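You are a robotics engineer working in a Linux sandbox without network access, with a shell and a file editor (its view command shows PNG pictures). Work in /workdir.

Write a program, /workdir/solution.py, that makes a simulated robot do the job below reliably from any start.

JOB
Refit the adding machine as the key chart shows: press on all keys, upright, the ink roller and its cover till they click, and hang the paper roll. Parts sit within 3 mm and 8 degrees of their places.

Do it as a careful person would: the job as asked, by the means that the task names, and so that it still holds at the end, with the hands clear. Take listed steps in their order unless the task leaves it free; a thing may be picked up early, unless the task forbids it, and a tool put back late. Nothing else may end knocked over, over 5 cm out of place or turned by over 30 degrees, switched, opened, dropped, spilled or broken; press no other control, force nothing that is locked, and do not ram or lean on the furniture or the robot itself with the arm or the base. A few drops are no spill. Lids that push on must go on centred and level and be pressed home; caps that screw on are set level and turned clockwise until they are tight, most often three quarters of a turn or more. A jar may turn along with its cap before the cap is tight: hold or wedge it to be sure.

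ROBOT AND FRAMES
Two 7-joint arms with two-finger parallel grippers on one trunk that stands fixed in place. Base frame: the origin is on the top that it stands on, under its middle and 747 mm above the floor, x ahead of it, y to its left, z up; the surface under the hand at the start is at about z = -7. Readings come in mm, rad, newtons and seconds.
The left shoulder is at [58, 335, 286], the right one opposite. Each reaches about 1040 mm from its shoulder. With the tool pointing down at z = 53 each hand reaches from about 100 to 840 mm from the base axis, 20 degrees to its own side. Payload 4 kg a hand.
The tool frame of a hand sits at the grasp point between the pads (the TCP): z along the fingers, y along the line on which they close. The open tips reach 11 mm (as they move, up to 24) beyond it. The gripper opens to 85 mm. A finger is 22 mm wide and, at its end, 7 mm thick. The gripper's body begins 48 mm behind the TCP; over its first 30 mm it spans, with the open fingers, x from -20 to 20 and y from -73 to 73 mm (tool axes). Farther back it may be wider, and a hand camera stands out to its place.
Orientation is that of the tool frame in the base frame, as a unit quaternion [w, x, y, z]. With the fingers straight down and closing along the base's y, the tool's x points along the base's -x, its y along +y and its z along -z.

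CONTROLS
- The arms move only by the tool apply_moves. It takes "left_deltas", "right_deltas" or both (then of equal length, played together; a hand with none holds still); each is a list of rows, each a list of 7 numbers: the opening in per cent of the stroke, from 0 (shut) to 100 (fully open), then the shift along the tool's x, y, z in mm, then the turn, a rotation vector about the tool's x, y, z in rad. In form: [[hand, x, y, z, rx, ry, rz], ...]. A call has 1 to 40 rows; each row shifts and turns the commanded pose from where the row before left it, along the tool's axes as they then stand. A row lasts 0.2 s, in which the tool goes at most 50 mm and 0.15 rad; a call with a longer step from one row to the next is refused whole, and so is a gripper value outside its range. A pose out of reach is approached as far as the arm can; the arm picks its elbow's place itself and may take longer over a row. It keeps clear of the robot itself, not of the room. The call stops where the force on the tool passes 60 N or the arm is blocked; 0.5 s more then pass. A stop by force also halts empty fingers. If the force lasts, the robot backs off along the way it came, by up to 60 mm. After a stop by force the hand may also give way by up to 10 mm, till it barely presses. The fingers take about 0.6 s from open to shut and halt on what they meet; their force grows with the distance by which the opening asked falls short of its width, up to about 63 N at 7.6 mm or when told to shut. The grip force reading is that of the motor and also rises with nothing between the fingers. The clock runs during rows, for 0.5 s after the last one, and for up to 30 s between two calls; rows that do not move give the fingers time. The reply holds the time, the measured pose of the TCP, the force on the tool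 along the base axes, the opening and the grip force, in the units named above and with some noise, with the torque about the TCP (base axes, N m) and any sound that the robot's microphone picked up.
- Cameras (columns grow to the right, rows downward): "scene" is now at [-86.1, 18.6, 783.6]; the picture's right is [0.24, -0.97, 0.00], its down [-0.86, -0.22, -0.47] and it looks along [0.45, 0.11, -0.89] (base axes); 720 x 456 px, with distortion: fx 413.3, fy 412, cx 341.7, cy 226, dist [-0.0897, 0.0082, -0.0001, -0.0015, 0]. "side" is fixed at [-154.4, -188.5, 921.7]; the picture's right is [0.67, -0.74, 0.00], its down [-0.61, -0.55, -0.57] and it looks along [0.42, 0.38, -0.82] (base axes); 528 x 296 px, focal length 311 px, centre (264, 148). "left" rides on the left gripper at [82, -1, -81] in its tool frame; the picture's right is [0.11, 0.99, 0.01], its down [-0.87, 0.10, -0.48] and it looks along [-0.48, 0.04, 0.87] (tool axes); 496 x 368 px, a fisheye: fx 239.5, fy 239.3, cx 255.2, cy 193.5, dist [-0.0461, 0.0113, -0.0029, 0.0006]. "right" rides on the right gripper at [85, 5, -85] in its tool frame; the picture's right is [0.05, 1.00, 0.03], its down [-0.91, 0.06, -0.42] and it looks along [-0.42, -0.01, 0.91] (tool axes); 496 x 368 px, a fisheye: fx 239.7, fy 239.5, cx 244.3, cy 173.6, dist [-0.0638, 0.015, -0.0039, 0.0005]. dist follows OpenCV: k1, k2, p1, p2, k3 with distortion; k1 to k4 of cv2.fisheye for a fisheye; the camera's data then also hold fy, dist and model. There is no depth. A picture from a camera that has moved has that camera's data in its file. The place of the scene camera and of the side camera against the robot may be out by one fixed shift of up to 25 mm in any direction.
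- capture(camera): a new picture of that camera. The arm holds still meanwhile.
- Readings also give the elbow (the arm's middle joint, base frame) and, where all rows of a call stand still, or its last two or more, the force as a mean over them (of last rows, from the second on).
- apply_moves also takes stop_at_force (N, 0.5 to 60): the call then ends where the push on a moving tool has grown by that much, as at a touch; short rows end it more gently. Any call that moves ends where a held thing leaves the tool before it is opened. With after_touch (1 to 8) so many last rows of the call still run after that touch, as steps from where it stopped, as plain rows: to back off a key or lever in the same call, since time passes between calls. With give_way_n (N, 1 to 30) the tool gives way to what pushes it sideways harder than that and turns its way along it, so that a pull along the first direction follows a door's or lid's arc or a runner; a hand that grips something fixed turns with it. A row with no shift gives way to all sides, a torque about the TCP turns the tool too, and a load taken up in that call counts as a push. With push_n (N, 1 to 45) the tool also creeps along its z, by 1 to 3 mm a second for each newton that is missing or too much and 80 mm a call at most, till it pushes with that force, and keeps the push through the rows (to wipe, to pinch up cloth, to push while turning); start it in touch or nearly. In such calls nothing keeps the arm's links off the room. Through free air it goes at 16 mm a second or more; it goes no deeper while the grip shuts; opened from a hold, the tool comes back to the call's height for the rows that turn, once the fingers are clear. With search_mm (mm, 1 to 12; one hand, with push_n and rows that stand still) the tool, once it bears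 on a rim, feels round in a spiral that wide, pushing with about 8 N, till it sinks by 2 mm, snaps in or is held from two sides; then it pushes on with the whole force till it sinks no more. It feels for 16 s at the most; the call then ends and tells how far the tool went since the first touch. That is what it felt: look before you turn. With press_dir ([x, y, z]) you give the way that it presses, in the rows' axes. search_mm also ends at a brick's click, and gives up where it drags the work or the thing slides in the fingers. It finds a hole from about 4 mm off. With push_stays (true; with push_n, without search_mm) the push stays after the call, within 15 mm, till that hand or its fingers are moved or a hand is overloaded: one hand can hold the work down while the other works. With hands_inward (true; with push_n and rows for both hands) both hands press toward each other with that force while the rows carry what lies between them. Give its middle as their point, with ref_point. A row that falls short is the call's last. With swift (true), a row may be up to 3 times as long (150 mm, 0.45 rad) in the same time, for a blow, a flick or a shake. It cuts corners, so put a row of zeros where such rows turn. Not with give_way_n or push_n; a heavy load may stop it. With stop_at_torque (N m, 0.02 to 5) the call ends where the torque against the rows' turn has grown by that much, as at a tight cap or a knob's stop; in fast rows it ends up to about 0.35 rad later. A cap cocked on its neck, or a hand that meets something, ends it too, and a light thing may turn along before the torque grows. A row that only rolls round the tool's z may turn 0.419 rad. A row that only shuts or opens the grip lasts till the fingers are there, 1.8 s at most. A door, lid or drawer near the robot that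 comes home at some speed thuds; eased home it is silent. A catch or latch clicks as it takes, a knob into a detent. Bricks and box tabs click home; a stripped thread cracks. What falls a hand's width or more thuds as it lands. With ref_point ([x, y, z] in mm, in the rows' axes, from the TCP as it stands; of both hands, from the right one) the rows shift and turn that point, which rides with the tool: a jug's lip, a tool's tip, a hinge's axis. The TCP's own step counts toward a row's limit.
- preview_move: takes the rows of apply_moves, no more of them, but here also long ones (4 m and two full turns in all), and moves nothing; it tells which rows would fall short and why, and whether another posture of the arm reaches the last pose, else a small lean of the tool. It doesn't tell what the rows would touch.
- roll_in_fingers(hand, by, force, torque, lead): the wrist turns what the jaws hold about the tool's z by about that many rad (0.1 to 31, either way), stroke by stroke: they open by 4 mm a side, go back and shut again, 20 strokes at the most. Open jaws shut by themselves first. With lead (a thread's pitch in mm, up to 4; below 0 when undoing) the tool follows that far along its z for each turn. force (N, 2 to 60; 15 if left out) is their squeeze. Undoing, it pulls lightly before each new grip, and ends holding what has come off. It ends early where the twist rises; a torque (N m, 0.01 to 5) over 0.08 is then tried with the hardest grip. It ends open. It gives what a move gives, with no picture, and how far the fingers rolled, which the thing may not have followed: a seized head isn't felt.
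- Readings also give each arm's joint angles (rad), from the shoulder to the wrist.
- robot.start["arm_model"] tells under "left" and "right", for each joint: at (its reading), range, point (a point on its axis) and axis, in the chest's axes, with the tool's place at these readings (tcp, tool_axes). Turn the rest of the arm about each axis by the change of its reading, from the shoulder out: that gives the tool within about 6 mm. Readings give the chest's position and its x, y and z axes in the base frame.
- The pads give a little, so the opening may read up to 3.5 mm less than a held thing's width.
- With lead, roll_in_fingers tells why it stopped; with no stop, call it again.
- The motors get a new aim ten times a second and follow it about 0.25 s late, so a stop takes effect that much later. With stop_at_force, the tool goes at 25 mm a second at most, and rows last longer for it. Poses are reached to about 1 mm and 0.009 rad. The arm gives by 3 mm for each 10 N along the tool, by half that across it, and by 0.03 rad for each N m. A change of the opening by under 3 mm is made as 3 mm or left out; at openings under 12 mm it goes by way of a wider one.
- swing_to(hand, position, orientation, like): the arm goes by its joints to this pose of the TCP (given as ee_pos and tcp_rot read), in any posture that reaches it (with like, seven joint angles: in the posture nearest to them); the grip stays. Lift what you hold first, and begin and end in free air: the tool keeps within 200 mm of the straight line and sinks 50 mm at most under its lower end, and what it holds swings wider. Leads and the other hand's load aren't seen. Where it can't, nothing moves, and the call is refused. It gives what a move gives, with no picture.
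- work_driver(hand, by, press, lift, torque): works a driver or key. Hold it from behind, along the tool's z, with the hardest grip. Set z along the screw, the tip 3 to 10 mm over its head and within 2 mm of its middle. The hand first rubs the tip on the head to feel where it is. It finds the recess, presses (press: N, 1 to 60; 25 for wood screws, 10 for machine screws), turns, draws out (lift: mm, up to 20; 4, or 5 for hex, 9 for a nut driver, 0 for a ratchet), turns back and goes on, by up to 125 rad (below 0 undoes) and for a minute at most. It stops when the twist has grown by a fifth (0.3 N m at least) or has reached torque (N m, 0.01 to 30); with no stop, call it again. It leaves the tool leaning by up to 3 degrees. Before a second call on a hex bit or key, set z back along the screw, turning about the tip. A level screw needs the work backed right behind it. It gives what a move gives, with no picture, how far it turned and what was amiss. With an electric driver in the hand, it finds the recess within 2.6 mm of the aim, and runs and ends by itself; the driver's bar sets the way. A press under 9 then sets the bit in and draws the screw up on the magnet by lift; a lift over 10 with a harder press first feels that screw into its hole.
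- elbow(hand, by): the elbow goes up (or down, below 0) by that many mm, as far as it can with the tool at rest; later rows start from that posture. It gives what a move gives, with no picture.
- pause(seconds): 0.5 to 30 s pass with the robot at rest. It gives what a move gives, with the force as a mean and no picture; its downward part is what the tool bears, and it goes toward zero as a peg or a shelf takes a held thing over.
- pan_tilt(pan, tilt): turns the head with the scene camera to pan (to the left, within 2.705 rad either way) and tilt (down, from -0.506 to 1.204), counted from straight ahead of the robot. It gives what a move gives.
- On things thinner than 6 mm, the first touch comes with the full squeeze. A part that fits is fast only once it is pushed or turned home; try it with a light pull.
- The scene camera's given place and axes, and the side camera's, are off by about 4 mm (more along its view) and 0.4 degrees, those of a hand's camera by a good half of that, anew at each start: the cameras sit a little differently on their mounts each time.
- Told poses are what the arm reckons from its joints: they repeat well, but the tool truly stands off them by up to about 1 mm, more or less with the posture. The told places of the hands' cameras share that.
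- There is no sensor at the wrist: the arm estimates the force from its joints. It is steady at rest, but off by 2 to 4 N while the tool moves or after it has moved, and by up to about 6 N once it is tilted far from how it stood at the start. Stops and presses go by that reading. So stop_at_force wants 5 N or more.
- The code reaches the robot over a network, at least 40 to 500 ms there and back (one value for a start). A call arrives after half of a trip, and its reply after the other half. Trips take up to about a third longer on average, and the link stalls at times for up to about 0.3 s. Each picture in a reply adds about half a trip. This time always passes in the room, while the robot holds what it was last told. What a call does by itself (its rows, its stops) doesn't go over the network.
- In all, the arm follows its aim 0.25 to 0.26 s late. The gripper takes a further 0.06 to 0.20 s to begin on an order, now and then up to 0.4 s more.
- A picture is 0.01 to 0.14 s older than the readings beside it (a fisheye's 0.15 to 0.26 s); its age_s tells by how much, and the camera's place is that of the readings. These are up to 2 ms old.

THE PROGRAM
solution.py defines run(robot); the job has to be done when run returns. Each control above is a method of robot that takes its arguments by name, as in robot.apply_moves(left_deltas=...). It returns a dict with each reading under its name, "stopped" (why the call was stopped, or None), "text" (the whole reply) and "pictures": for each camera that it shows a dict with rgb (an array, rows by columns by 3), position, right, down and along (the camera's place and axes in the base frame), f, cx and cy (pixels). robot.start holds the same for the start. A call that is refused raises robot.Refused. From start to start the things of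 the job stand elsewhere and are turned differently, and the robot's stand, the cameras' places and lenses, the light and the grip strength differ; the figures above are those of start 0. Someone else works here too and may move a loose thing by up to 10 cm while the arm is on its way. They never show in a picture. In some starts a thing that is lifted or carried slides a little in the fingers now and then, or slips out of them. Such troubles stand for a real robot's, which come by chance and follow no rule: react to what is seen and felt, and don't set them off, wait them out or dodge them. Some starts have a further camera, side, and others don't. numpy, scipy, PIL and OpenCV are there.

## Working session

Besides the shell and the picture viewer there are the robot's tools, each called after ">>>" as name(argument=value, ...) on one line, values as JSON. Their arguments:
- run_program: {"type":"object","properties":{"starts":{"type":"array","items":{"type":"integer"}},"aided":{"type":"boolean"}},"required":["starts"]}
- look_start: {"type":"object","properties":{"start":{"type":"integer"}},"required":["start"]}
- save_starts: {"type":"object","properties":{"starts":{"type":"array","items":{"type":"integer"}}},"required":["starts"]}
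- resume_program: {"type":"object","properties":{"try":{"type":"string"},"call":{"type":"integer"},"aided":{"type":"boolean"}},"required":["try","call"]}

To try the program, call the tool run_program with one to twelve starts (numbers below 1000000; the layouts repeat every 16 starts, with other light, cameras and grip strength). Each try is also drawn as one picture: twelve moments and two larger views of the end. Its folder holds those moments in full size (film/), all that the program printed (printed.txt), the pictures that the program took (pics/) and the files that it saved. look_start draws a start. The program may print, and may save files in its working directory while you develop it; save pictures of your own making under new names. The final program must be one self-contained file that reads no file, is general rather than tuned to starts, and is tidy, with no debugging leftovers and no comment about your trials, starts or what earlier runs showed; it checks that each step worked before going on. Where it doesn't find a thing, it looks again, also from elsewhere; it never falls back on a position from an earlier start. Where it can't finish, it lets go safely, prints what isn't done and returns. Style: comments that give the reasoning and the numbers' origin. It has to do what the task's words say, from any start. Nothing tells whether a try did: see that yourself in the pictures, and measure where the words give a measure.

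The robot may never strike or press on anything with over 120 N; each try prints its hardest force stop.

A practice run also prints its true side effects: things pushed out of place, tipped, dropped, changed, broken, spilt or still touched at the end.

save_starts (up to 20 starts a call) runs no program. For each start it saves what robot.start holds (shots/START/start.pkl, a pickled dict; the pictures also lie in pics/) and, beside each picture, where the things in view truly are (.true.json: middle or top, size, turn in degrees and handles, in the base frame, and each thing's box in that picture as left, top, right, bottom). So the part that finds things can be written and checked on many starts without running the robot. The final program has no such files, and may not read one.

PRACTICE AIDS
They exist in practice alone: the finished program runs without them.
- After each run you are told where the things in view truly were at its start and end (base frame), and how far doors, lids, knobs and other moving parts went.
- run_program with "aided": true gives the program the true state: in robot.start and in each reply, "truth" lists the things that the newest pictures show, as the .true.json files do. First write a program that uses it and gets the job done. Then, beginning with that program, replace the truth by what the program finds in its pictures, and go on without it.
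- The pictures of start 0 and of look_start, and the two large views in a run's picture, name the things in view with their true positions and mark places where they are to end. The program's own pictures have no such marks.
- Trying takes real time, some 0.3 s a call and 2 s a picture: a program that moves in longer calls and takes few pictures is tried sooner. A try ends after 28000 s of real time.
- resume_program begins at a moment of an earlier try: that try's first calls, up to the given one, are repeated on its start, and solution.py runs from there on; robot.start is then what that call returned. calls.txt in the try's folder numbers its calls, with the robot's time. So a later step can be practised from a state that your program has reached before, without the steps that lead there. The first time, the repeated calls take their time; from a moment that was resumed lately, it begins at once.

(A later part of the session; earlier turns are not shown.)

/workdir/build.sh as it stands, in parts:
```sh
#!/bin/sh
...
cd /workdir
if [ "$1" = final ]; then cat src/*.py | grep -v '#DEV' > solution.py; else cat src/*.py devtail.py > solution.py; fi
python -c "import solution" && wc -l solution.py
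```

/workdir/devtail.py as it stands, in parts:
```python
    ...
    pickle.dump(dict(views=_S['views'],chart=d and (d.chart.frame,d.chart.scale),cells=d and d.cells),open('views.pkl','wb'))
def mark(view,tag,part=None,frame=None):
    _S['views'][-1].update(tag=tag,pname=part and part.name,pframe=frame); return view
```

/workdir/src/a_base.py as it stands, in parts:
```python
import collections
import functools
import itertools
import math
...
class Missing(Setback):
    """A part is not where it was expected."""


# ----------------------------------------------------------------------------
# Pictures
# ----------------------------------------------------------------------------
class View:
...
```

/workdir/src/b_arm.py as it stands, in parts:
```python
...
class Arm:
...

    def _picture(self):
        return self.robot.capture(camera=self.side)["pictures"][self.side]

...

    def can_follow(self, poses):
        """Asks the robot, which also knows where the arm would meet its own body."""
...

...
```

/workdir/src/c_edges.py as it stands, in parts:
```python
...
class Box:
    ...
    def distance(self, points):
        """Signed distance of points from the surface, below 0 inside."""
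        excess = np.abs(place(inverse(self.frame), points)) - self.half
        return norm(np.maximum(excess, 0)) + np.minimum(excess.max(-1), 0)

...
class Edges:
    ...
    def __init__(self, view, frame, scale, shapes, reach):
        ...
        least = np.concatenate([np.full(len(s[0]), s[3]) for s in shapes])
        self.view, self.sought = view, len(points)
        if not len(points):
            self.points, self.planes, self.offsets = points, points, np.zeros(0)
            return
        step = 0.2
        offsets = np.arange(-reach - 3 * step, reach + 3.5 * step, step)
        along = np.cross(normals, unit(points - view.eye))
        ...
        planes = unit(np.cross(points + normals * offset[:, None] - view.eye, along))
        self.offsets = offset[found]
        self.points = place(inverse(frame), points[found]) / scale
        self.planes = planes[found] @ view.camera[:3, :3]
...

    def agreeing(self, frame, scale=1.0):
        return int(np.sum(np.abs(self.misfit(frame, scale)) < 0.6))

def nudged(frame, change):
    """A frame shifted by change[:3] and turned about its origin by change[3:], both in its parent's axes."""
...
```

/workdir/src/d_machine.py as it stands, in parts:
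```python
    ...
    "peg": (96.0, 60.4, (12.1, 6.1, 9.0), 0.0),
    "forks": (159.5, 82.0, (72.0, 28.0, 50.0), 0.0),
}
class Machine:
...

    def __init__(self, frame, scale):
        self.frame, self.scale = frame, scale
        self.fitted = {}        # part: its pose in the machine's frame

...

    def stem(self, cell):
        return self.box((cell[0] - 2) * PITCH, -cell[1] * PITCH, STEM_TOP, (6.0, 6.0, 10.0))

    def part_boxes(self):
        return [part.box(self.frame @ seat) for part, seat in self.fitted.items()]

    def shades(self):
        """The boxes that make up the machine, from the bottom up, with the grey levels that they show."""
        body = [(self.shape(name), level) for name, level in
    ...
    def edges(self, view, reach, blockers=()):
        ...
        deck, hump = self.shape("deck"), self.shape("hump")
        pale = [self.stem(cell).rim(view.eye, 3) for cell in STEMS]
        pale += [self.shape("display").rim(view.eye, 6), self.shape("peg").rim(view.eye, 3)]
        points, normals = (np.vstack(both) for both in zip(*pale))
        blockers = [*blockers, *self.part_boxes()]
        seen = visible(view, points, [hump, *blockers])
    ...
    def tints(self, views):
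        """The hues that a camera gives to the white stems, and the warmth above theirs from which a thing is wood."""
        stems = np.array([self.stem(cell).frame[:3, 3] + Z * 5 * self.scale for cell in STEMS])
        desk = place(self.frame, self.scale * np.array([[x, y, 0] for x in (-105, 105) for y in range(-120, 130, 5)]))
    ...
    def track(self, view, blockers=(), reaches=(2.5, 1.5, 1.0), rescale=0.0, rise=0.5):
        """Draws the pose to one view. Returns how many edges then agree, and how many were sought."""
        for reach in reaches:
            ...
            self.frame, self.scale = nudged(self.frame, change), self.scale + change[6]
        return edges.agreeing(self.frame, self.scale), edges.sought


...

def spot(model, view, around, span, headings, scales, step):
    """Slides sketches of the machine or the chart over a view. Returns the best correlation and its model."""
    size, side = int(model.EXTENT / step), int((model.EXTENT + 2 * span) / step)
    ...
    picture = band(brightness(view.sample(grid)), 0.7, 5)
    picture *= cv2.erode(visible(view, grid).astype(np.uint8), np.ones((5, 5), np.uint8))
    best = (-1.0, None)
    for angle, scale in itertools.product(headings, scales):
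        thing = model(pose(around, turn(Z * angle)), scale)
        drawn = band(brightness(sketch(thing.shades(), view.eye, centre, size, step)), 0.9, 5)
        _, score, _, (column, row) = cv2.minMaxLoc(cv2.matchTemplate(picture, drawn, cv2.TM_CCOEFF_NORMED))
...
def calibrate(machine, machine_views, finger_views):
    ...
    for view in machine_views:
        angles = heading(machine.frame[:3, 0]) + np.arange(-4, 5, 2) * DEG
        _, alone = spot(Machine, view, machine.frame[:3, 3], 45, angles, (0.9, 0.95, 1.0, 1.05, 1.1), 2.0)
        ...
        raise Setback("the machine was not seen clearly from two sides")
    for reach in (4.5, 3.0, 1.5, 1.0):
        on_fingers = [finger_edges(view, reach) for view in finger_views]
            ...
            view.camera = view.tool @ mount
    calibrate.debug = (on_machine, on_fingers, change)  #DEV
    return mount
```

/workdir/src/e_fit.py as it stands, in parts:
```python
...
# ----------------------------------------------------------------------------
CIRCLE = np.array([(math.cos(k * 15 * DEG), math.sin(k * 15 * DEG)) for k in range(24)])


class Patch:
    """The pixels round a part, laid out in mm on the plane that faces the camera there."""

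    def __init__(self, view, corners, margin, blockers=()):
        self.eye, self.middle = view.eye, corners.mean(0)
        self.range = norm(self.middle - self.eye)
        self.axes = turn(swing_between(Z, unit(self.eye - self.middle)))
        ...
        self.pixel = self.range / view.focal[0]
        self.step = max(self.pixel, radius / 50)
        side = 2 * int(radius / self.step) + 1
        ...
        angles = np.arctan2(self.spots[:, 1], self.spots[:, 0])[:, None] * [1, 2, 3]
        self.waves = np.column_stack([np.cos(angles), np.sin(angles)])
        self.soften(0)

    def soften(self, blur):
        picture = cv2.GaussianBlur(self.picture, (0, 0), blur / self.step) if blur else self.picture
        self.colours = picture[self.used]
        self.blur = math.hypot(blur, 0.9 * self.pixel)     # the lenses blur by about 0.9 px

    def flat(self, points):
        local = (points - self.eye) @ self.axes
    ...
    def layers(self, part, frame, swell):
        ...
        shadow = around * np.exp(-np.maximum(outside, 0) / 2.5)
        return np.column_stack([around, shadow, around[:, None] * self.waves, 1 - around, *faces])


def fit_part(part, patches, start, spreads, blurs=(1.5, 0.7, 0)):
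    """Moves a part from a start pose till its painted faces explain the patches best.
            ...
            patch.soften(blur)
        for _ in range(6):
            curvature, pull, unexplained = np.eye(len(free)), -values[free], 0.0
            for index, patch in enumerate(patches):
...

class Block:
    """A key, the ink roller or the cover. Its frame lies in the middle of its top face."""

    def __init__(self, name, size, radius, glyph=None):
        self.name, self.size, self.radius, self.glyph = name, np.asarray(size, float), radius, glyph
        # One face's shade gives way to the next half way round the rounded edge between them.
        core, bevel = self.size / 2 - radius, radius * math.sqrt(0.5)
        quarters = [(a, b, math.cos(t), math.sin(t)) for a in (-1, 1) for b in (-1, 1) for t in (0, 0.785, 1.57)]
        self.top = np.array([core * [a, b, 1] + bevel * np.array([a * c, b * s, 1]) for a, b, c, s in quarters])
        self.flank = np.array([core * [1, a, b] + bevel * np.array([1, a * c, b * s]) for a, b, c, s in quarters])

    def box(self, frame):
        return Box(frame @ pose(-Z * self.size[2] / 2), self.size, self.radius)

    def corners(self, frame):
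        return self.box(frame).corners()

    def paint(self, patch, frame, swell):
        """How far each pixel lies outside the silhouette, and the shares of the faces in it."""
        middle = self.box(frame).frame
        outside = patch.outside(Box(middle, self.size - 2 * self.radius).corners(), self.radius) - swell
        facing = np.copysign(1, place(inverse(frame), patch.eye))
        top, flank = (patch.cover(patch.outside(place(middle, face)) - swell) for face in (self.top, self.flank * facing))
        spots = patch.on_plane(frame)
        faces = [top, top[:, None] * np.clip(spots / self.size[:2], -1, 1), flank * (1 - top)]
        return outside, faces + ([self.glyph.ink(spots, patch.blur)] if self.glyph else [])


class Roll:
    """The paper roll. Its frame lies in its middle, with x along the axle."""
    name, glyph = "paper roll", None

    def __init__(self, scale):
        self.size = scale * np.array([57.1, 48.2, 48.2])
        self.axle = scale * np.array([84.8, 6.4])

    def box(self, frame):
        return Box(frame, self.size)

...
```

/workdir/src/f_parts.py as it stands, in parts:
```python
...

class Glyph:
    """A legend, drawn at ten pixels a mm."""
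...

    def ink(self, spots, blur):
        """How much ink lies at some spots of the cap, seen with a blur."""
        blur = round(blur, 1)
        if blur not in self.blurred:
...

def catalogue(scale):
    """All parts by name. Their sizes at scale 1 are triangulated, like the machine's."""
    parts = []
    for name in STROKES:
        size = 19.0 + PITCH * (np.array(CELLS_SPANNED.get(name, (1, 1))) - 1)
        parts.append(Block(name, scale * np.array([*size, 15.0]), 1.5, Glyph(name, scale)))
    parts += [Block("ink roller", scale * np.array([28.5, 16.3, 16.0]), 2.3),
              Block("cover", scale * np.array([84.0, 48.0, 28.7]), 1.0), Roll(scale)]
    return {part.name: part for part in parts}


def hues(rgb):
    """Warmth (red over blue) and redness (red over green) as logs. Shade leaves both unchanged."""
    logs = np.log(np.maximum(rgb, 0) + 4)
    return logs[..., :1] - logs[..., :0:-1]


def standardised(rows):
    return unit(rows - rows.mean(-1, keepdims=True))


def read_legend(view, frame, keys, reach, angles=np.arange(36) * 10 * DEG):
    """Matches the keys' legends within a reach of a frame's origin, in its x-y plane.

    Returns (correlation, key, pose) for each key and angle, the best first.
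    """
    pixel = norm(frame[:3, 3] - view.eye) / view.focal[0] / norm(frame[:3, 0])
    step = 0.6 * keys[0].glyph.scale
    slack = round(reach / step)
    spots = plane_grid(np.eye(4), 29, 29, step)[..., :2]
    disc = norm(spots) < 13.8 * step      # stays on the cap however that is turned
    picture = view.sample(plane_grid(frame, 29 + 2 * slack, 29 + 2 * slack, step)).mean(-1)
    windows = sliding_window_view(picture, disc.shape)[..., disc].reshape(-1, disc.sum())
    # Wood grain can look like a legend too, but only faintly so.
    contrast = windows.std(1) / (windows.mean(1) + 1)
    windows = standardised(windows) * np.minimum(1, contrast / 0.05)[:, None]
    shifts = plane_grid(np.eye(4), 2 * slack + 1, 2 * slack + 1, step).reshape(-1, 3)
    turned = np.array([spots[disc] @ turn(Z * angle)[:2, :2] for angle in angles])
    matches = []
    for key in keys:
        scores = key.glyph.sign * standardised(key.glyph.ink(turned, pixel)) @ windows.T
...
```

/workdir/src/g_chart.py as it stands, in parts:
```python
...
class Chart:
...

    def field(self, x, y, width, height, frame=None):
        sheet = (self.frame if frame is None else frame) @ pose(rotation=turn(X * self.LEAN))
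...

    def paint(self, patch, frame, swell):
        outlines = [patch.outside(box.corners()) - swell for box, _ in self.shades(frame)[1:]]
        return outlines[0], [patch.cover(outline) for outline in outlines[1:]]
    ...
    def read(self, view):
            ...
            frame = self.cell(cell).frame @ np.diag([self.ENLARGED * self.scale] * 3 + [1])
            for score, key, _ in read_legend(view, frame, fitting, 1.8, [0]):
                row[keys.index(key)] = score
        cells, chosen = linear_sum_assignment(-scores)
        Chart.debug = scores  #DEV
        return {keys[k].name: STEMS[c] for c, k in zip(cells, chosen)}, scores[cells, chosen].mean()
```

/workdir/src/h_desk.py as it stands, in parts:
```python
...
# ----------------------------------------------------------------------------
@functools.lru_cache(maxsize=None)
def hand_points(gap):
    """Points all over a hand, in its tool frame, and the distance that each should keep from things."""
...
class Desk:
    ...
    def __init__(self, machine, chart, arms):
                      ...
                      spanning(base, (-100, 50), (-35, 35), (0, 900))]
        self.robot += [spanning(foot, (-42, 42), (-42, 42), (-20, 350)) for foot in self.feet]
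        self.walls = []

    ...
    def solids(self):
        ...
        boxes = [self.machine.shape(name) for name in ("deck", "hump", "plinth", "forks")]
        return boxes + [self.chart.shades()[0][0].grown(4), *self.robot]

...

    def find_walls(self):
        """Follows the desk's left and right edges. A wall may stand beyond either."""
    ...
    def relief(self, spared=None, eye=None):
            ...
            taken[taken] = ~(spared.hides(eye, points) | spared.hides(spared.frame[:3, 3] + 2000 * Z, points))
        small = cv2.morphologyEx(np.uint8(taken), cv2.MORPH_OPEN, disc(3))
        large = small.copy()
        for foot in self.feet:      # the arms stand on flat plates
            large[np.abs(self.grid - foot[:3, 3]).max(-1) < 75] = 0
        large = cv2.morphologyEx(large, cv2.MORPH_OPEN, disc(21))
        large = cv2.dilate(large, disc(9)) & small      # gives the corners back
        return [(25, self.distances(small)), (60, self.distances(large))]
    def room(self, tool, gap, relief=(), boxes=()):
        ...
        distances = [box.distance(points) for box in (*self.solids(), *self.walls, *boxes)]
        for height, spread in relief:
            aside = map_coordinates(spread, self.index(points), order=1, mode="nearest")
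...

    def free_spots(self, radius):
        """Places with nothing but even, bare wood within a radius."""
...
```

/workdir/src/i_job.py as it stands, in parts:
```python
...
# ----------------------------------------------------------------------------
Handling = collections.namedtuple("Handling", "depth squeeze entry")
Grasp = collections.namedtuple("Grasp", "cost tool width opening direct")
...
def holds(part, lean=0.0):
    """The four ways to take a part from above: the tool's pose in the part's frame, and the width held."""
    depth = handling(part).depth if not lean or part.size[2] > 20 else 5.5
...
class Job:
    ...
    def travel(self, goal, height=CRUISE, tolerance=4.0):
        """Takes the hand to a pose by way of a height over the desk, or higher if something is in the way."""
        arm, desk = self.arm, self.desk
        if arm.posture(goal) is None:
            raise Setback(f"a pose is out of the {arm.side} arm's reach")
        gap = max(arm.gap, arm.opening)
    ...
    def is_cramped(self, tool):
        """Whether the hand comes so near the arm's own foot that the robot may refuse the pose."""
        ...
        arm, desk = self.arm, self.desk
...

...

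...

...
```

```bash
cd /workdir
python - <<'EOF'
import re
p='src/c_edges.py'; s=open(p).read()
s=s.replace('''        excess = np.abs(place(inverse(self.frame), points)) - self.half
        return norm(np.maximum(excess, 0)) + np.minimum(excess.max(-1), 0)''','''        excess = np.abs(place(inverse(self.frame), points)) - self.half + self.radius
        return norm(np.maximum(excess, 0)) + np.minimum(excess.max(-1), 0) - self.radius''')
open(p,'w').write(s)

p='src/e_fit.py'; s=open(p).read()
a=s.index('class Block:'); b=s.index('class Roll:')
s=s[:a]+'''class Block:
    """A key, the ink roller or the cover. Its frame lies in its middle, with the legend on top and the socket below."""

    def __init__(self, name, size, radius, socket, glyph=None):
        self.name, self.size, self.radius = name, np.asarray(size, float), radius
        self.socket, self.glyph = socket, glyph
        self.top = pose(Z * self.size[2] / 2)
        self.underside = pose(-Z * self.size[2] / 2, turn(X * math.pi))
        # One face's shade gives way to the next half way round the rounded edge between them.
        core, bevel = self.size / 2 - radius, radius * math.sqrt(0.5)
        quarters = [(a, b, math.cos(t), math.sin(t)) for a in (-1, 1) for b in (-1, 1) for t in (0, 0.785, 1.57)]
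        self.faces = [np.array([core * np.roll([1, a, b], axis) + bevel * np.roll([1, a * c, b * s], axis)
                                for a, b, c, s in quarters]) for axis in (2, 0)]

    def box(self, frame):
        return Box(frame, self.size, self.radius)

    def corners(self, frame):
        return self.box(frame).corners()

    def contour(self, frame, eye):
        """Points on the silhouette and round the uppermost face, with their normals."""
        lying, size = uppermost(frame, self.size)
        box, spacing = Box(lying, size, self.radius), size.min() / 8
        return [np.vstack(both) for both in zip(box.outline(eye, spacing), box.rim(eye, spacing))]

    def paint(self, patch, frame, swell):
        """How far each pixel lies outside the silhouette, and the shares of the faces and marks in it."""
        outside = patch.outside(Box(frame, self.size - 2 * self.radius).corners(), self.radius) - swell
        facing = np.copysign(1, place(inverse(frame), patch.eye))
        end, flank = (patch.cover(patch.outside(place(frame, face * facing)) - swell) for face in self.faces)
        plane, mark = (self.top, self.glyph) if facing[2] > 0 else (self.underside, self.socket)
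        spots = patch.on_plane(frame @ plane)
        ink = mark.ink(spots, patch.blur) if mark else 0 * end
        return outside, [end, end[:, None] * np.clip(spots / self.size[:2], -1, 1), flank * (1 - end), ink]


'''+s[b:]
s=s.replace('''CIRCLE = np.array([(math.cos(k * 15 * DEG), math.sin(k * 15 * DEG)) for k in range(24)])
''','''CIRCLE = np.array([(math.cos(k * 15 * DEG), math.sin(k * 15 * DEG)) for k in range(24)])
CUBE_TURNS = Rotation.create_group("O").as_matrix().round()      # the 24 ways that a box can lie


def uppermost(frame, size):
    """A box's frame turned so that z stands on the face that looks up, and its size along those axes."""
    way = max(CUBE_TURNS, key=lambda way: frame[2, :3] @ way[:, 2] + 1e-3 * np.trace(way))
    return frame @ pose(rotation=way), np.abs(size @ way)
''')
s=s.replace('''    def __init__(self, view, corners, margin, blockers=()):
        self.eye, self.middle''','''    def __init__(self, view, corners, margin, blockers=(), backdrop=(), fineness=50):
        """Blockers are boxes that may hide the part; backdrop holds groups of boxes that show behind it."""
        self.eye, self.middle''')
s=s.replace("max(self.pixel, radius / 50)","max(self.pixel, radius / fineness)")
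s=s.replace('''        self.waves = np.column_stack([np.cos(angles), np.sin(angles)])
        self.soften(0)
''','''        self.waves = np.column_stack([np.cos(angles), np.sin(angles)])
        self.behind = [np.min([self.outside(box.corners()[some]) for box in group], 0)
                       for group in backdrop for some in (np.s_[:], np.s_[1::2])]       # whole boxes, and their tops
        self.soften(0)
''')
s=s.replace('''about 0.9 px
''','''about 0.9 px
        self.background = np.column_stack([self.waves, *map(self.cover, self.behind)])
''')
s=s.replace("around[:, None] * self.waves, 1 - around","around[:, None] * self.background, 1 - around")
s=s.replace("def fit_part(part, patches, start, spreads, blurs=(1.5, 0.7, 0)):","def fit_part(part, patches, start, spreads, blurs, rounds=6):")
s=s.replace("        for _ in range(6):\n            curvature","        for _ in range(rounds):\n            curvature")
s=s.replace('''    def paint(self, patch, frame, swell):
        def outside(places''','''    def contour(self, frame, eye):
        """Points on what shows of the paper's two rims, with their normals."""
        points = self.rings(frame, (-self.size[0] / 2, self.size[0] / 2), self.size[1])
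        spokes = place(inverse(frame), points) * [0, 1, 1] @ frame[:3, :3].T
        shown = np.sum(spokes * (eye - points), 1) > 0
        return points[shown], unit(np.cross(np.cross(spokes, frame[:3, 0]), points - eye))[shown]

    def paint(self, patch, frame, swell):
        def outside(places''')
s+='''

def contour_match(view, part, frame, others):
    """How well the picture's edges bear out each of some poses that lie near a part's expected one."""
    points, normals = part.contour(frame, view.eye)
    seen = visible(view, points + normals) & visible(view, points - normals)
    changes = np.array(others) @ inverse(frame)

    def colours(spots):
        return np.maximum(view.sample(np.array([place(change, spots) for change in changes])), 0) + 10

    inner, outer = (np.log(colours(points[seen] + aside * normals[seen])) for aside in (-0.8, 0.8))
    steps = norm(outer - inner)
    scores = np.mean(steps / (steps + 0.3), 1)      # a strong edge counts for little more than a fair one
    if part.glyph and unit(view.eye - frame[:3, 3]) @ frame[:3, 2] > 0.4:
        spots = 0.9 * part.glyph.scale * plane_grid(np.eye(4), 16, 16, 1).reshape(-1, 3)
        ink = part.glyph.sign * part.glyph.ink(spots[:, :2], 0.7)
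        scores += 0.3 * standardised(colours(place(frame @ part.top, spots)).mean(-1)) @ standardised(ink)
    return scores


def standardised(rows):
    return unit(rows - rows.mean(-1, keepdims=True))
'''
open(p,'w').write(s)

p='src/f_parts.py'; s=open(p).read()
a=s.index('class Glyph:'); b=s.index('    def ink(self')
s=s[:a]+'''class Mark:
    """A legend or the dark mouth of a socket, drawn at ten pixels a mm. The sign is 1 for pale ink."""

    def __init__(self, scale, sign=-1):
        self.scale, self.sign, self.blurred = scale, sign, {}
        self.drawing = np.zeros((241, 241), np.float32)

    @classmethod
    def legend(cls, name, scale):
        mark = cls(scale, 1 if PAINT_OF.get(name) in ("blue", "red") else -1)
        pen = (152, 122) if name in "689" else (166, 134)       # its half axes, in sixteenths of a pixel
        for x, y, a, b, *span in STROKES[name]:
            if span:
                angles = np.linspace(*span, 90) * DEG
                path = np.column_stack([x + a * np.cos(angles), y + b * np.sin(angles)])
            else:
                path = np.linspace((x, y), (a, b), 40)
            for spot in np.round(path * [160, -160] + 16 * 120).astype(int).tolist():
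                cv2.ellipse(mark.drawing, spot, pen, 0, 0, 360, 1.0, -1, shift=4)
        return mark

    @classmethod
    def mouth(cls, width, height, scale):
        mark = cls(scale)
        mark.drawing[np.all(np.abs(plane_grid(np.eye(4), 241, 241, 0.2)) < [width, height, 1], -1)] = 1
        return mark

'''+s[b:]
s=s.replace('"""How much ink lies at some spots of the cap, seen with a blur."""\n        blur = round(blur, 1)','"""How much of the mark lies at some spots of its face, seen with a blur."""\n        blur = max(0.1, round(blur / self.scale, 1))')
a=s.index('def catalogue')
s=s[:a]+'''def catalogue(scale):
    """All parts by name. Their sizes at scale 1 are triangulated, and gauged between the jaws."""
    parts, socket = [], Mark.mouth(8, 8, scale)
    for name in STROKES:
        size = 19.0 + PITCH * (np.array(CELLS_SPANNED.get(name, (1, 1))) - 1)
        parts.append(Block(name, scale * np.array([*size, 15.0]), 1.5, socket, Mark.legend(name, scale)))
    parts += [Block("ink roller", scale * np.array([30.0, 18.0, 17.0]), 2.5, Mark.mouth(14, 8, scale)),
              Block("cover", scale * np.array([85.0, 49.0, 30.0]), 1.0, Mark.mouth(20, 11, 4 * scale)), Roll(scale)]
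    return {part.name: part for part in parts}


def paint_of(part):
    return PAINT_OF.get(part.name, "white")


def kind(part):
    """Parts of one kind differ in nothing but their legends."""
    return paint_of(part), *part.size


def hues(rgb):
    """Warmth (red over blue) and redness (red over green) as logs. Shade leaves both unchanged."""
    logs = np.log(np.maximum(rgb, 0) + 4)
    return logs[..., :1] - logs[..., :0:-1]


def paints(view, grid):
    """For each paint, and for bare wood, which points of a grid show it."""
    white, wood = view.tints
    tones = hues(cv2.GaussianBlur(view.sample(grid), (0, 0), 0.8)) - white
    bearing, distance = np.arctan2(tones[..., 1], tones[..., 0]), norm(tones)
    shown = {paint: (np.abs(wrap(bearing - direction * DEG)) <= play * DEG) & (least <= distance) & (distance < most)
             for paint, (direction, play, least, most) in PAINTS.items()}
    shown["wood"] = (tones[..., 0] > wood) & (tones[..., 1] < 0.6 * tones[..., 0] + 0.07) & ~shown["orange"]
    shown["white"] &= ~shown["wood"]
    shown["grey"] |= shown["white"]
    return shown


def read_marks(view, face, marks, reach, angles):
    """Matches marks of one scale within a reach of a frame's origin, in its x-y plane.

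    Returns (correlation, index of the mark, pose) for each mark and angle, the best first.
    """
    pixel = norm(face[:3, 3] - view.eye) / view.focal[0] / norm(face[:3, 0])
    step = 0.6 * marks[0].scale
    slack = round(reach / step)
    spots = plane_grid(np.eye(4), 29, 29, step)[..., :2]
    inside = norm(spots) < 13.8 * step      # stays on the cap however that is turned
    picture = view.sample(plane_grid(face, 29 + 2 * slack, 29 + 2 * slack, step)).mean(-1)
    windows = sliding_window_view(picture, inside.shape)[..., inside].reshape(-1, inside.sum())
    # Wood grain can look like a legend too, but only faintly so.
    contrast = windows.std(1) / (windows.mean(1) + 1)
    windows = standardised(windows) * np.minimum(1, contrast / 0.05)[:, None]
    shifts = plane_grid(np.eye(4), 2 * slack + 1, 2 * slack + 1, step).reshape(-1, 3)
    turned = np.array([spots[inside] @ turn(Z * angle)[:2, :2] for angle in angles])
    matches = []
    for index, mark in enumerate(marks):
        scores = mark.sign * standardised(mark.ink(turned, pixel)) @ windows.T
        matches += [(row.max(), index, face @ pose(shifts[row.argmax()], turn(Z * angle)))
                    for row, angle in zip(scores, angles)]
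    return sorted(matches, key=lambda match: -match[0])


def read_legend(view, frame, keys, reach, angles=np.arange(36) * 10 * DEG):
    """Sightings of some keys of one kind near a pose, by their legends, the best first."""
    top = keys[0].top
    return [Sighting(score, keys[index], face @ inverse(top))
            for score, index, face in read_marks(view, frame @ top, [key.glyph for key in keys], reach, angles)]


class Sighting:
    """A place where a part seems to lie. From a score of SURE on, it is no mere patch of the part's paint."""
    SURE = 0.8

    def __init__(self, score, part, frame):
        self.score, self.part, self.frame = score, part, frame

    @property
    def spot(self):
        return self.frame[:3, 3]


def footprints(mask, known, size, step):
    """Finds rectangles of a size in a mask. Returns (fit from 0 to 1, row, column, angle) for each."""
    side = 2 * int((norm(size) / 2 + 12) / step) + 1
    spots = plane_grid(np.eye(4), side, side, step)[..., :2]
    angles = np.arange(0, 180 if size[0] != size[1] else 90, 15) * DEG
    scores = []
    for angle in angles:
        outside = (np.abs(spots @ turn(Z * angle)[:2, :2]) - size / 2).max(-1)
        # The ring keeps 5 mm off, as a part's flanks show too.
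        inner, ring = (np.float32(zone / zone.sum()) for zone in (outside < -1, (outside > 5) & (outside < 11)))
        scores.append(cv2.filter2D(np.float32(mask), -1, inner) ** 2
                      - cv2.filter2D(np.float32(mask + 0.5 * ~known), -1, ring))
    best = cv2.GaussianBlur(np.max(scores, 0), (0, 0), 0.7)
    peaks = np.argwhere((best == cv2.dilate(best, np.ones((13, 13), np.uint8))) & (best > 0.45))
    return [(best[r, c], r, c, angles[np.argmax([score[r, c] for score in scores])]) for r, c in peaks]


def spot_parts(view, parts, middle, radius, blockers=()):
    """Looks for upright parts by their paint, size and legend round a point of the surface that they lie on."""
    found = []
    for (paint, *size), group in itertools.groupby(sorted(parts, key=kind), kind):
        group, step = list(group), min(size[:2]) / 12
        side = 2 * int((radius + max(size)) / step)
        grid = plane_grid(pose(middle + Z * 0.7 * size[2]), side, side, step)
        known = visible(view, grid, blockers)
        mask = np.uint8(known & paints(view, grid)[paint])
        if group[0].glyph:
            mask = cv2.morphologyEx(mask, cv2.MORPH_CLOSE, np.ones((5, 5), np.uint8))     # fills the legend
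        for fit, row, column, angle in footprints(mask, known, np.array(size[:2]), step):
            spot = grid[row, column] - Z * 0.2 * size[2]
            if norm((spot - middle)[:2]) > radius:
                continue
            if group[0].glyph is None:
                found.append(Sighting(fit, group[0], pose(spot, turn(Z * angle))))
                continue
            angles = np.arange(36) * 10 * DEG
            if size[0] != size[1]:
                angles = angles[np.abs(np.sin(angles - angle)) < 0.5]
            read = read_legend(view, pose(spot), group, 7, angles)[0]
            if read.score > 0.62:
                found.append(Sighting(0.7 * read.score + 0.3 * fit, read.part, read.frame))
    return distinct(found)


def spot_strays(view, parts, middle, radius, blockers=()):
    """Looks for patches of the parts' paints, of a size that they could show however they lie, in a level plane."""
    step, found = 1.5, []
    side = 2 * int((radius + 60) / step)
    grid = plane_grid(pose(middle), side, side, step)
    known, shown = visible(view, grid, blockers), paints(view, grid)
    level = view.sample(grid).mean(-1)
    shown["white"] &= level > 0.6 * np.percentile(level, 85)     # the machine has a white key's hue, but is dark
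    for part in {kind(part): part for part in parts}.values():
        short, medium, long = np.sort(part.size) / step
        mask = cv2.morphologyEx(np.uint8(known & shown[paint_of(part)]), cv2.MORPH_CLOSE, disc(7))
        _, _, stats, centres = cv2.connectedComponentsWithStats(cv2.morphologyEx(mask, cv2.MORPH_OPEN, disc(7)))
        for area, (column, row) in zip(stats[1:, cv2.CC_STAT_AREA], centres[1:].round().astype(int)):
            if 0.4 * short * medium < area < 3.5 * medium * long and norm(grid[row, column] - middle) < radius:
                found.append(Sighting(0.5 - 0.1 * abs(math.log(area / medium / long)), part, pose(grid[row, column])))
    return found


def disc(cells):
    return cv2.getStructuringElement(cv2.MORPH_ELLIPSE, (cells, cells))


def distinct(sightings):
    """The best sighting of each place, the best of all first."""
    kept = []
    for sighting in sorted(sightings, key=lambda s: -s.score):
        if all(np.any(np.abs(place(inverse(other.frame), sighting.spot))[:2] > other.part.size[:2] / 2 + 4)
               for other in kept):
            kept.append(sighting)
    return kept


def paint_share(view, part, spot):
    """How much of a small disc round a point shows a part's paint. The socket's mouth is left out."""
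    facing = pose(spot, turn(swing_between(Z, unit(view.eye - spot))))
    grid = plane_grid(facing, 12, 12, part.size.min() / 12)
    ring = np.abs(norm(grid - spot) / part.size.min() - 0.4) < 0.12
    seen = ring & visible(view, grid)
    return np.sum(paints(view, grid)[paint_of(part)] & seen) / max(seen.sum(), 20)


def likeness(part, frame, view):
    """How well a view bears out that a part lies upright at a pose, from 0 to 1."""
    share = paint_share(view, part, frame[:3, 3])
    return min(read_legend(view, frame, [part], 1.2, [0])[0].score, 5 * share) if part.glyph else share


class Gauge:
    """Close views of one part, from which it is measured. The first looks straight down on it."""

    def __init__(self, views, blockers=(), backdrop=()):
        self.views, self.blockers, self.backdrop = views, blockers, backdrop

    def fits(self, guesses, margin, blurs, spreads=(5, 5, 8, 0.3, 0.3, 0.2), rounds=6, fineness=50):
        """Fits some guesses to the same pixels. Returns them with the best first."""
        corners = np.vstack([guess.part.corners(guess.frame) for guess in guesses])
        patches = [Patch(view, corners, margin, self.blockers, self.backdrop, fineness) for view in self.views]
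        patches = [patch for patch in patches if patch.share > 0.5]
        if len(patches) < 2:
            raise Setback(f"the {guesses[0].part.name} was not seen from two sides")
        fits = [(guess.part, *fit_part(guess.part, patches, guess.frame, spreads, blurs, rounds)) for guess in guesses]
        return sorted((Sighting(-rest, part, frame) for part, frame, rest in fits), key=lambda fit: -fit.score)

    def polished(self, guess):
        """The last, sharp fit. A part either lies flat or leans on something, at the least a board's 8 mm."""
        part, frame = guess.part, guess.frame
        lying, size = uppermost(frame, part.size)
        tilt = swing_between(lying[:3, 2], Z)
        turns = np.full(3, 0.2)
        if isinstance(part, Roll):
            frame = pose(frame[:3, 3], turn(Z * heading(frame[:3, 0])) @ turn(-Y * math.asin(frame[2, 0])))
            turns[0] = 0
        elif norm(tilt) < 0.7 * 8 / norm(size[:2]) and not self.backdrop:
            frame = nudged(frame, [0, 0, 0, *tilt])
            turns *= np.abs(frame[2, :3]).round()
        return self.fits([Sighting(0, part, frame)], 3.5, (0.5, 0), [5, 5, 8, *turns])[0]

    def upright_key(self, sighting, keys):
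        """Which of some keys of one kind lies legend up at a sighting, and how."""
        def readings(*where):
            matches, taken = read_legend(self.views[0], *where), []
            for match in matches:
                if match.score > matches[0].score - 0.1 and all(
                        match.part is not other.part or gap_between(match.frame, other.frame)[1] > 25 * DEG
                        for other in taken):
                    taken.append(match)
            return taken[:6]

        rough = self.fits(readings(sighting.frame, keys, 5), 6, (2.2, 1, 0))[0]
        # With the outline known, the legend reads without distortion.
        key = self.polished(self.fits(readings(rough.frame, keys, 1.2, np.arange(4) * 90 * DEG), 3, (0,))[0])
        key.score = min(likeness(key.part, key.frame, view) for view in self.views)
        if read_marks(self.views[0], key.frame @ key.part.top, [key.part.socket], 0.6, [0])[0][0] > key.score:
            key.score = 0.0
        return key

    def any_way_up(self, sighting, parts):
        """Which of some parts of one paint lies at a sighting, and on which face. The views go all round it."""
        # Along the first view's line of sight, the part lies where the other views show its paint.
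        sight = unit(self.views[0].eye - sighting.spot)
        spots = sighting.spot + np.arange(-24, 50, 2)[:, None] * sight
        shares = np.array([np.mean([paint_share(view, sighting.part, spot) for view in self.views[1:]]) for spot in spots])
        middle = spots[shares >= 0.8 * shares.max()].mean(0)
        guesses = []
        for part in {kind(part): part for part in parts}.values():
            sides = [0 * X] if isinstance(part, Roll) else [0 * X, X * math.pi / 2, Y * math.pi / 2, X * math.pi]
            tilts = np.array([0 * X, X, -X, Y, -Y]) * 9 / part.size.min()
            guesses += [Sighting(0, part, pose(middle, turn(Z * angle) @ turn(tilt) @ turn(side)))
                        for angle, tilt, side in itertools.product(np.arange(8) * math.pi / 8, tilts, sides)]
        size = sighting.part.size.min()
        guesses = self.fits(guesses, 2, (0.15 * size,), [0] * 6, rounds=1, fineness=14)[:12]
        guesses = self.fits(guesses, 4, (0.12 * size, 0.06 * size), [5, 5, 5, 0.3, 0.3, 0.3], 4, fineness=20)[:5]
        outline = self.fits(guesses, 3, (0,), [5, 5, 5, 0.3, 0.3, 0.3])[0]
        part, alike = outline.part, [part for part in parts if kind(part) == kind(outline.part)]
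        if isinstance(part, Block):
            ways = [outline.frame @ pose(rotation=way) for way in CUBE_TURNS
                    if np.abs(np.abs(part.size @ way) - part.size).max() < 4.5]
            outline = max((self.marked(alike, frame) for frame in ways), key=lambda way: way.score)
            Gauge.debug = sorted({(round(float(self.marked(alike, f).score), 2), round(float(f[2, 2]))) for f in ways})[::-1][:6]  #DEV
        found = self.polished(outline)
        found.score = min(2 * paint_share(view, part, found.spot) for view in self.views
                          if visible(view, found.spot[None], self.blockers)[0])
        return found

    def marked(self, alike, frame):
        """Scores a pose by how well legend and socket show on the faces where it puts them."""
        part, score = alike[0], 0.15 * frame[2, 2]      # where nothing shows, the socket is underneath
        for plane, marks in ((part.underside, [part.socket]), (part.top, [key.glyph for key in alike if key.glyph])):
            face = frame @ plane
            steepness, view = max(((unit(view.eye - face[:3, 3]) @ face[:3, 2], view) for view in self.views),
                                  key=lambda option: option[0])
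            if marks and steepness > 0.25:
                match, index, _ = read_marks(view, face, marks, 1.8, [0])[0]
                part, score = alike[index], score + match - 0.5
        return Sighting(score, part, frame)
'''
open(p,'w').write(s)

p='src/g_chart.py'; s=open(p).read()
s=s.replace('''            for score, key, _ in read_legend(view, frame, fitting, 1.8, [0]):
                row[keys.index(key)] = score''','''            for score, index, _ in read_marks(view, frame, [key.glyph for key in fitting], 1.8, [0]):
                row[keys.index(fitting[index])] = score''')
s=s.replace('''        Chart.debug = scores  #DEV
''','')
s=s.replace('''    def field(self''','''    @classmethod
    def find(cls, view):
        """Seeks the chart along the back of the desk. Its look changes with its place, so it takes several sketches."""
        rough = [spot(cls, view, np.array([540, y, 0]), 110, np.arange(-115, -64, 5) * DEG, (0.9, 0.98, 1.06), 7.0)[1]
                 for y in range(-150, 351, 100)]
        finds = [spot(cls, view, chart.frame[:3, 3], 40, heading(chart.frame[:3, 0]) + np.arange(-8, 9, 2) * DEG,
                      np.arange(0.85, 1.13, 0.03), 4.0) for chart in rough]
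        chart = max(finds, key=lambda find: find[0])[1]
        chart.settle(view, 0.0)
        return chart

    def field(self''')
open(p,'w').write(s)
EOF
cat > t38.py <<'EOF'
from dev import *
from t31 import tname
def centre(v,part): return v.pframe if isinstance(part,Roll) else v.pframe@inverse(part.top)
def slides(view,frame):
    t=view.tool; piv=t@pose(Z*21)
    G=list(itertools.product(np.arange(-6,6.1,.75),np.arange(-1.5,6.1,.75),np.arange(-.3,.31,.1)))
    return np.array(G),[piv@pose([x,0,z],turn(Y*a))@inverse(piv)@frame for x,z,a in G]
R={'held':[],'pre':[],'heldneg':[],'preneg':[]}; rng=np.random.default_rng(0)
for r in sorted(glob.glob('runs/009_*')):
    V,D=runviews(r[5:]); cat=None
    for n in V:
        tag=getattr(dict.__getitem__(V,n),'tag',None)
        if tag not in('held','pre'): continue
        v=V[n]; cat=cat or catalogue(v.mscale); part=cat[v.pname]; f=centre(v,part)
        for neg in (0,1):
            if tag=='held':
                g=shifted(f,-v.tool[:3,:3]@(np.array([[2.7,0,0],[-2.7,0,0],[0,0,3]])[n%3])*neg)
                G,F=slides(v,g); near=(np.abs(G[:,0])<.8)&(np.abs(G[:,1])<1.6)&(np.abs(G[:,2])<.01)
            else:
                a=rng.uniform(0,6.3); g=shifted(f,neg*5*np.array([np.cos(a),np.sin(a),0]))
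                G=np.array(list(itertools.product(np.arange(-8,8.1,1),repeat=2))); F=[shifted(g,np.r_[k,0]) for k in G]; near=norm(G)<2.3
            sc=contour_match(v,part,g,F); R[tag+'neg'*neg].append((sc.max()-sc[near].max(),sc[near].max(),r[-3:],n,v.pname,G[sc.argmax()]))
for k in R:
    a=np.array([x[:2] for x in R[k]]); print(k,len(a),np.percentile(a[:,0],[5,25,50,90,98]).round(3).tolist(),np.percentile(a[:,1],[1,5,50,95]))
for k in('held','pre'):
    for x in sorted(R[k],key=lambda x:-x[0])[:9]+(sorted(R[k],key=lambda x:x[1])[:5] if k=='pre' else []): print(k,'%.3f %.2f'%x[:2],*x[2:])
EOF
time python t38.py
```

```text
held 447 [0.0, 0.0, 0.011, 0.068, 0.171] [0.43 0.54 0.87 1.  ]
pre 270 [0.0, 0.0, 0.0, 0.0, 0.027] [0.41 0.5  0.78 1.02]
heldneg 447 [0.001, 0.026, 0.076, 0.327, 0.503] [0.31 0.41 0.77 0.97]
preneg 270 [0.117, 0.23, 0.342, 0.508, 0.567] [0.23 0.27 0.46 0.64]
held 0.458 0.48 109 140 times [-3.75  0.    0.  ]
held 0.436 0.43 109 141 times [-3.75  0.    0.  ]
held 0.401 0.55 109 142 times [-3.75  0.75 -0.1 ]
held 0.377 0.50 109 116 point [-3.   -0.75  0.  ]
held 0.262 0.64 109 115 point [-2.25 -1.5   0.  ]
held 0.246 0.77 102 59 9 [-2.25 -0.75  0.  ]
held 0.244 0.66 111 159 2 [-2.25 -1.5   0.  ]
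held 0.225 0.68 111 160 2 [-2.25 -1.5  -0.1 ]
held 0.193 0.39 111 229 paper roll [0.   3.75 0.  ]
pre 0.323 0.46 111 152 2 [-5.  1.]
pre 0.148 0.23 101 52 minus [4. 8.]
pre 0.089 0.96 106 98 times [-3. -1.]
pre 0.087 0.70 102 57 9 [-2.  2.]
pre 0.048 0.27 104 69 1 [ 6. -8.]
pre 0.029 0.70 111 93 6 [-3. -1.]
pre 0.022 0.65 103 178 2 [-3.  0.]
pre 0.014 1.01 103 98 times [-3. -1.]
pre 0.007 0.71 109 190 minus [ 0. -3.]
pre 0.148 0.23 101 52 minus [4. 8.]
pre 0.048 0.27 104 69 1 [ 6. -8.]
pre 0.000 0.40 106 190 paper roll [0. 0.]
pre 0.000 0.42 103 234 paper roll [0. 0.]
pre 0.000 0.43 102 227 paper roll [0. 0.]
real	1m11.462s
user	1m11.507s
sys	0m2.347s
```

```bash
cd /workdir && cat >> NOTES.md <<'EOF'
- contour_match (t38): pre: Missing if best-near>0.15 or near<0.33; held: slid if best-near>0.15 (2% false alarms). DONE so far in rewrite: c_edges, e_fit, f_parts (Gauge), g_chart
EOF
python - <<'EOF'
p='src/a_base.py'; s=open(p).read()
s=s.replace("import collections\n","import collections\nimport copy\n")
open(p,'w').write(s)

p='src/b_arm.py'; s=open(p).read()
s=s.replace('''    def _picture(self):''','''    @property
    def swivel(self):
        """How far the elbow has swung from straight up, about the line from the shoulder to the wrist."""
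        line = unit(self.tool[:3, 3] - self.hand * self.tool[:3, 2] - self.shoulder)
        elbow = np.array(self.reply[self.side + "_elbow"]) - self.shoulder
        return angle_about(line, np.cross(line, Z), np.cross(line, elbow))

    def _picture(self):''')
s=s.replace('''    def can_follow(self''','''    def follow(self, route):
        """Goes along a route through free air. The elbow creeps sideways on the way, so it is raised now and then."""
        for first in range(0, len(route), 15):
            if not self.move(route[first:first + 15]):
                raise Setback(self.reply["stopped"])
            if abs(self.swivel) > 0.17:
                self._take(self.robot.elbow(hand=self.side, by=300))

    def can_follow(self''')
open(p,'w').write(s)

p='src/c_edges.py'; s=open(p).read()
a=s.index('        self.view, self.sought = view'); b=s.index('        step = 0.2\n')
s=s[:a]+'''        if not len(points):
            raise Setback("none of the edges sought is in view")
'''+s[b:]
s=s.replace('''        self.offsets = offset[found]
''','''        # Edges that run along the model's x and those along its y are counted apart.
        runs = np.abs(along @ frame[:3, :2]).argmax(1)
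        self.view, self.sought, self.runs = view, np.bincount(runs, minlength=2), runs[found]
''')
a=s.index('    def agreeing(self'); b=s.index('def nudged')
s=s[:a]+'''    def support(self, frame, scale, tolerance=0.6):
        """The share of the edges sought that agree with a pose, for the direction in which fewer do."""
        agreeing = self.runs[np.abs(self.misfit(frame, scale)) < tolerance]
        return np.min(np.bincount(agreeing, minlength=2) / (self.sought + 4))


'''+s[b:]
open(p,'w').write(s)

p='src/d_machine.py'; s=open(p).read()
s=s.replace('"forks": (159.5,','"forks": (160.2,')
s=s.replace('''    def shades(self):
        """The boxes that make up''','''    def stems(self):
        return [self.stem(cell) for cell in STEMS]

    def shades(self):
        """The boxes that make up''')
s=s.replace("pale = [self.stem(cell).rim(view.eye, 3) for cell in STEMS]","pale = [stem.rim(view.eye, 3) for stem in self.stems()]")
s=s.replace("[self.stem(cell).frame[:3, 3] + Z * 5 * self.scale for cell in STEMS]","[stem.frame[:3, 3] + Z * stem.half[2] for stem in self.stems()]")
s=s.replace('''    def stem(self, cell):
        return self.box((cell[0] - 2) * PITCH, -cell[1] * PITCH, STEM_TOP, (6.0, 6.0, 10.0))

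''','').replace("[self.stem(cell) for cell in STEMS]","[self.box((column - 2) * PITCH, -row * PITCH, STEM_TOP, (6.0, 6.0, 10.0)) for column, row in STEMS]")
s=s.replace("blockers = [*blockers, *self.part_boxes()]","blockers = [*blockers, *(box.grown(1) for box in self.part_boxes())]")
s=s.replace('"""Draws the pose to one view. Returns how many edges then agree, and how many were sought."""','"""Draws the pose to one view. Returns the share of the edges that then agree."""')
s=s.replace('''        return edges.agreeing(self.frame, self.scale), edges.sought
''','''        return edges.support(self.frame, self.scale)

    def seek(self, view, span, play, scales, blockers=()):
        """The machine as a view shows it, within a span and an angle of its present pose."""
        angles = heading(self.frame[:3, 0]) + np.arange(-play, play + 1e-3, 2.5 * DEG)
        return spot(self, view, self.frame[:3, 3], span, angles, scales, 2.0, blockers)[1]
''')
s=s.replace("def spot(model, view, around, span, headings, scales, step):","def spot(model, view, around, span, headings, scales, step, blockers=()):")
s=s.replace("Returns the best correlation and its model.","Returns the best correlation and a copy so posed.")
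s=s.replace("visible(view, grid).astype","visible(view, grid, blockers).astype")
s=s.replace('''        thing = model(pose(around, turn(Z * angle)), scale)
''','''        thing = copy.copy(model)
        thing.frame, thing.scale = pose(around, turn(Z * angle)), scale
''')
s=s.replace("    def __init__(self, frame, scale):\n        self.frame, self.scale = frame, scale\n        self.fitted","    def __init__(self, frame=np.eye(4), scale=1.0):\n        self.frame, self.scale = frame, scale\n        self.fitted")
a=s.index('        angles = heading(machine.frame[:3, 0]) + np.arange(-4'); b=s.index('    for reach in (4.5')
s=s[:a]+'''        alone = machine.seek(view, 45, 5 * DEG, (0.9, 0.95, 1.0, 1.05, 1.1))
        if alone.track(view, reaches=(3, 3, 2, 1), rescale=0.1, rise=0) > 0.45:
            on_machine.append(alone.edges(view, 1.0))
            machine.frame, machine.scale = alone.frame, alone.scale
    if len(on_machine) < 3:
        raise Setback("the machine was not seen clearly from three places")
'''+s[b:]
s=s.replace('''    calibrate.debug = (on_machine, on_fingers, change)  #DEV
''','''    calibrate.debug = np.array([e.support(machine.frame, machine.scale, 1.2) for e in on_machine] + [e.support(e.view.tool, 1) for e in on_fingers])  #DEV
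    if min(edges.support(machine.frame, machine.scale, 1.2) for edges in on_machine) < 0.4:
        raise Setback("the machine moved while it was being measured")
''')
open(p,'w').write(s)

p='src/g_chart.py'; s=open(p).read()
s=s.replace("def __init__(self, frame, scale):","def __init__(self, frame=np.eye(4), scale=1.0):").replace("rough = [spot(cls, view","rough = [spot(cls(), view").replace("finds = [spot(cls, view","finds = [spot(chart, view")
open(p,'w').write(s)

p='src/h_desk.py'; s=open(p).read()
s=s.replace('''def disc(cells):
    return cv2.getStructuringElement(cv2.MORPH_ELLIPSE, (cells, cells))


''','')
s=s.replace('''        self.robot += [spanning(foot, (-42, 42), (-42, 42), (-20, 350)) for foot in self.feet]
''','''        for foot in self.feet:      # each arm's column, and the plate that it stands on
            self.robot += [Box(shifted(foot, 140 * Z), (92, 92, 420), 46), spanning(foot, (-50, 50), (-50, 50), (-20, 0))]
''')
s=s.replace('''        return boxes + [self.chart.shades()''','''        boxes += [part.box(self.machine.frame @ seat) for part, seat in self.machine.fitted.items() if not part.glyph]
        return boxes + [self.chart.shades()''')
s=s.replace('''    def find_walls(self):''','''    def around(self, spot, radius):
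        return norm((self.grid - spot)[..., :2]) < radius

    def on_fixtures(self, spots):
        """Which spots lie on the reams or the chart or beyond the desk: on anything larger than a part."""
        huge = self.distances(self.distances(self.cells == self.BARE) > 55) < 55 + 4
        return map_coordinates(huge, self.index(np.reshape(spots, (-1, 3))), order=0, mode="nearest")

    def find_walls(self):''')
s=s.replace('''        small = cv2.morphologyEx(np.uint8(taken), cv2.MORPH_OPEN, disc(3))
        large = small.copy()
        for foot in self.feet:      # the arms stand on flat plates
            large[np.abs(self.grid - foot[:3, 3]).max(-1) < 75] = 0
        large = cv2.morphologyEx(large, cv2.MORPH_OPEN, disc(21))
''','''        # The arms' plates and the machine are known better than the map shows them.
        for foot in self.feet:
            taken &= np.abs(self.grid - foot[:3, 3]).max(-1) > 54
        taken[taken] = self.machine.shape("deck").distance(self.grid[taken] + Z * (self.level + self.HEIGHT)) > 4
        small = cv2.morphologyEx(np.uint8(taken), cv2.MORPH_OPEN, disc(3))
        large = cv2.morphologyEx(small, cv2.MORPH_OPEN, disc(21))
''')
s=s.replace('''        for height, spread in relief:''','''        distances.append(np.where(keep > 0, heights - BOARD, np.inf))       # the fingertips feel their own way
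        for height, spread in relief:''')
s=s.replace('''@functools.lru_cache(maxsize=None)
def hand_points''','''BOARD = 8.0     # the thickness of the two boards on which the parts are laid out


@functools.lru_cache(maxsize=None)
def hand_points''')
a=s.index('    def free_spots')
s=s[:a]+'''    def clearings(self):
        """Spots all over the desk, and how far round each there is nothing but even, bare wood."""
        warmth = cv2.medianBlur(self.warmth, 5)
        edges = cv2.morphologyEx(warmth, cv2.MORPH_GRADIENT, disc(5)) > 0.09       # where a board ends
        things = cv2.morphologyEx(np.uint8((self.cells != self.BARE) | edges), cv2.MORPH_OPEN, disc(3))
        return self.grid[::8, ::8].reshape(-1, 3) + Z * self.level, self.distances(things)[::8, ::8].ravel()
'''
open(p,'w').write(s)
EOF
cat > src/i_hands.py <<'EOF'


# ----------------------------------------------------------------------------
# Ways to hold the parts
# ----------------------------------------------------------------------------
Handling = collections.namedtuple("Handling", "depth squeeze entry")
# depth: how far the fingertips go below the part's top. squeeze: how much narrower than the part the jaws
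# are told to be. entry: how far above its seat the part first meets its stem, peg or fork.
# The gaps between keys are narrower than a finger. So a key is held only by its top 4.5 mm, which lets it
# onto its stem by 2.5 mm before the fingertips land on its neighbours.
KEY_HANDLING = Handling(4.5, 6.0, 7.4)
HANDLING = {"ink roller": Handling(9.0, 5.5, 8.0), "cover": Handling(14.0, 4.5, 24.0),
            "paper roll": Handling(32.0, 3.0, 15.0)}
WIDEST = 55.0       # wider than this, the open hand finds no room between other things
LEANS = (0, -0.25, 0.25, -0.45, 0.45, -0.6, 0.6, -0.72, 0.72)       # about the closing line; above 0 the camera rises
# A part is turned over by gripping it at one of these leans and setting it down at the other, 90 degrees on.
# The camera needs more room above the desk than the back of the hand does.
TURNING_LEANS = (55 * DEG, -35 * DEG)

Hold = collections.namedtuple("Hold", "part tool width lean")       # with the tool's pose in the part's frame
Grasp = collections.namedtuple("Grasp", "cost hold tool opening")


def handling(part):
    return HANDLING.get(part.name, KEY_HANDLING)


def turns_left(part, frame):
    """How often a part that lies at a pose has to be turned by a quarter to stand upright."""
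    up = np.abs(frame[2, :3]).argmax()
    if up == 2:
        return 0 if frame[2, 2] > 0 else 2
    return 1 if part.size[1 - up] < WIDEST else 2


def holds(part, frame=np.eye(4), leans=LEANS):
    """The ways to take a part that lies at a pose."""
    lying, size = uppermost(frame, part.size)
    for quarter in range(0, 4, 2 if isinstance(part, Roll) else 1):
        length, width = size[quarter % 2], size[1 - quarter % 2]
        top = inverse(frame) @ lying @ pose(Z * size[2] / 2, turn(Z * quarter * math.pi / 2) @ FINGERS_DOWN)
        tips = {}
        for lean in leans:
            # A leaning pad holds with its low corner, so that goes 2 mm deeper, and toward the part's middle.
            sink = handling(part).depth + 2 * bool(lean) - FINGER_WIDTH / 2 * abs(math.sin(lean))
            tips[lean] = pose([6 * math.sin(lean), 0, sink], turn(Y * lean))
        for lean in TURNING_LEANS if turns_left(part, frame) else ():
            # A bite of 6 mm into a key's edge keeps the pads' corners 3 mm above the desk at both leans.
            bite = 6 + 0.7 * (size.min() - 15)
            tips[lean] = pose(-X * math.copysign(length / 2, lean), turn(Y * lean)) @ pose(Z * bite)
        if width < WIDEST:
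            yield from (Hold(part, top @ tip @ pose(-Z * tip_reach(width)), width, lean) for lean, tip in tips.items())


def rest_for(hold):
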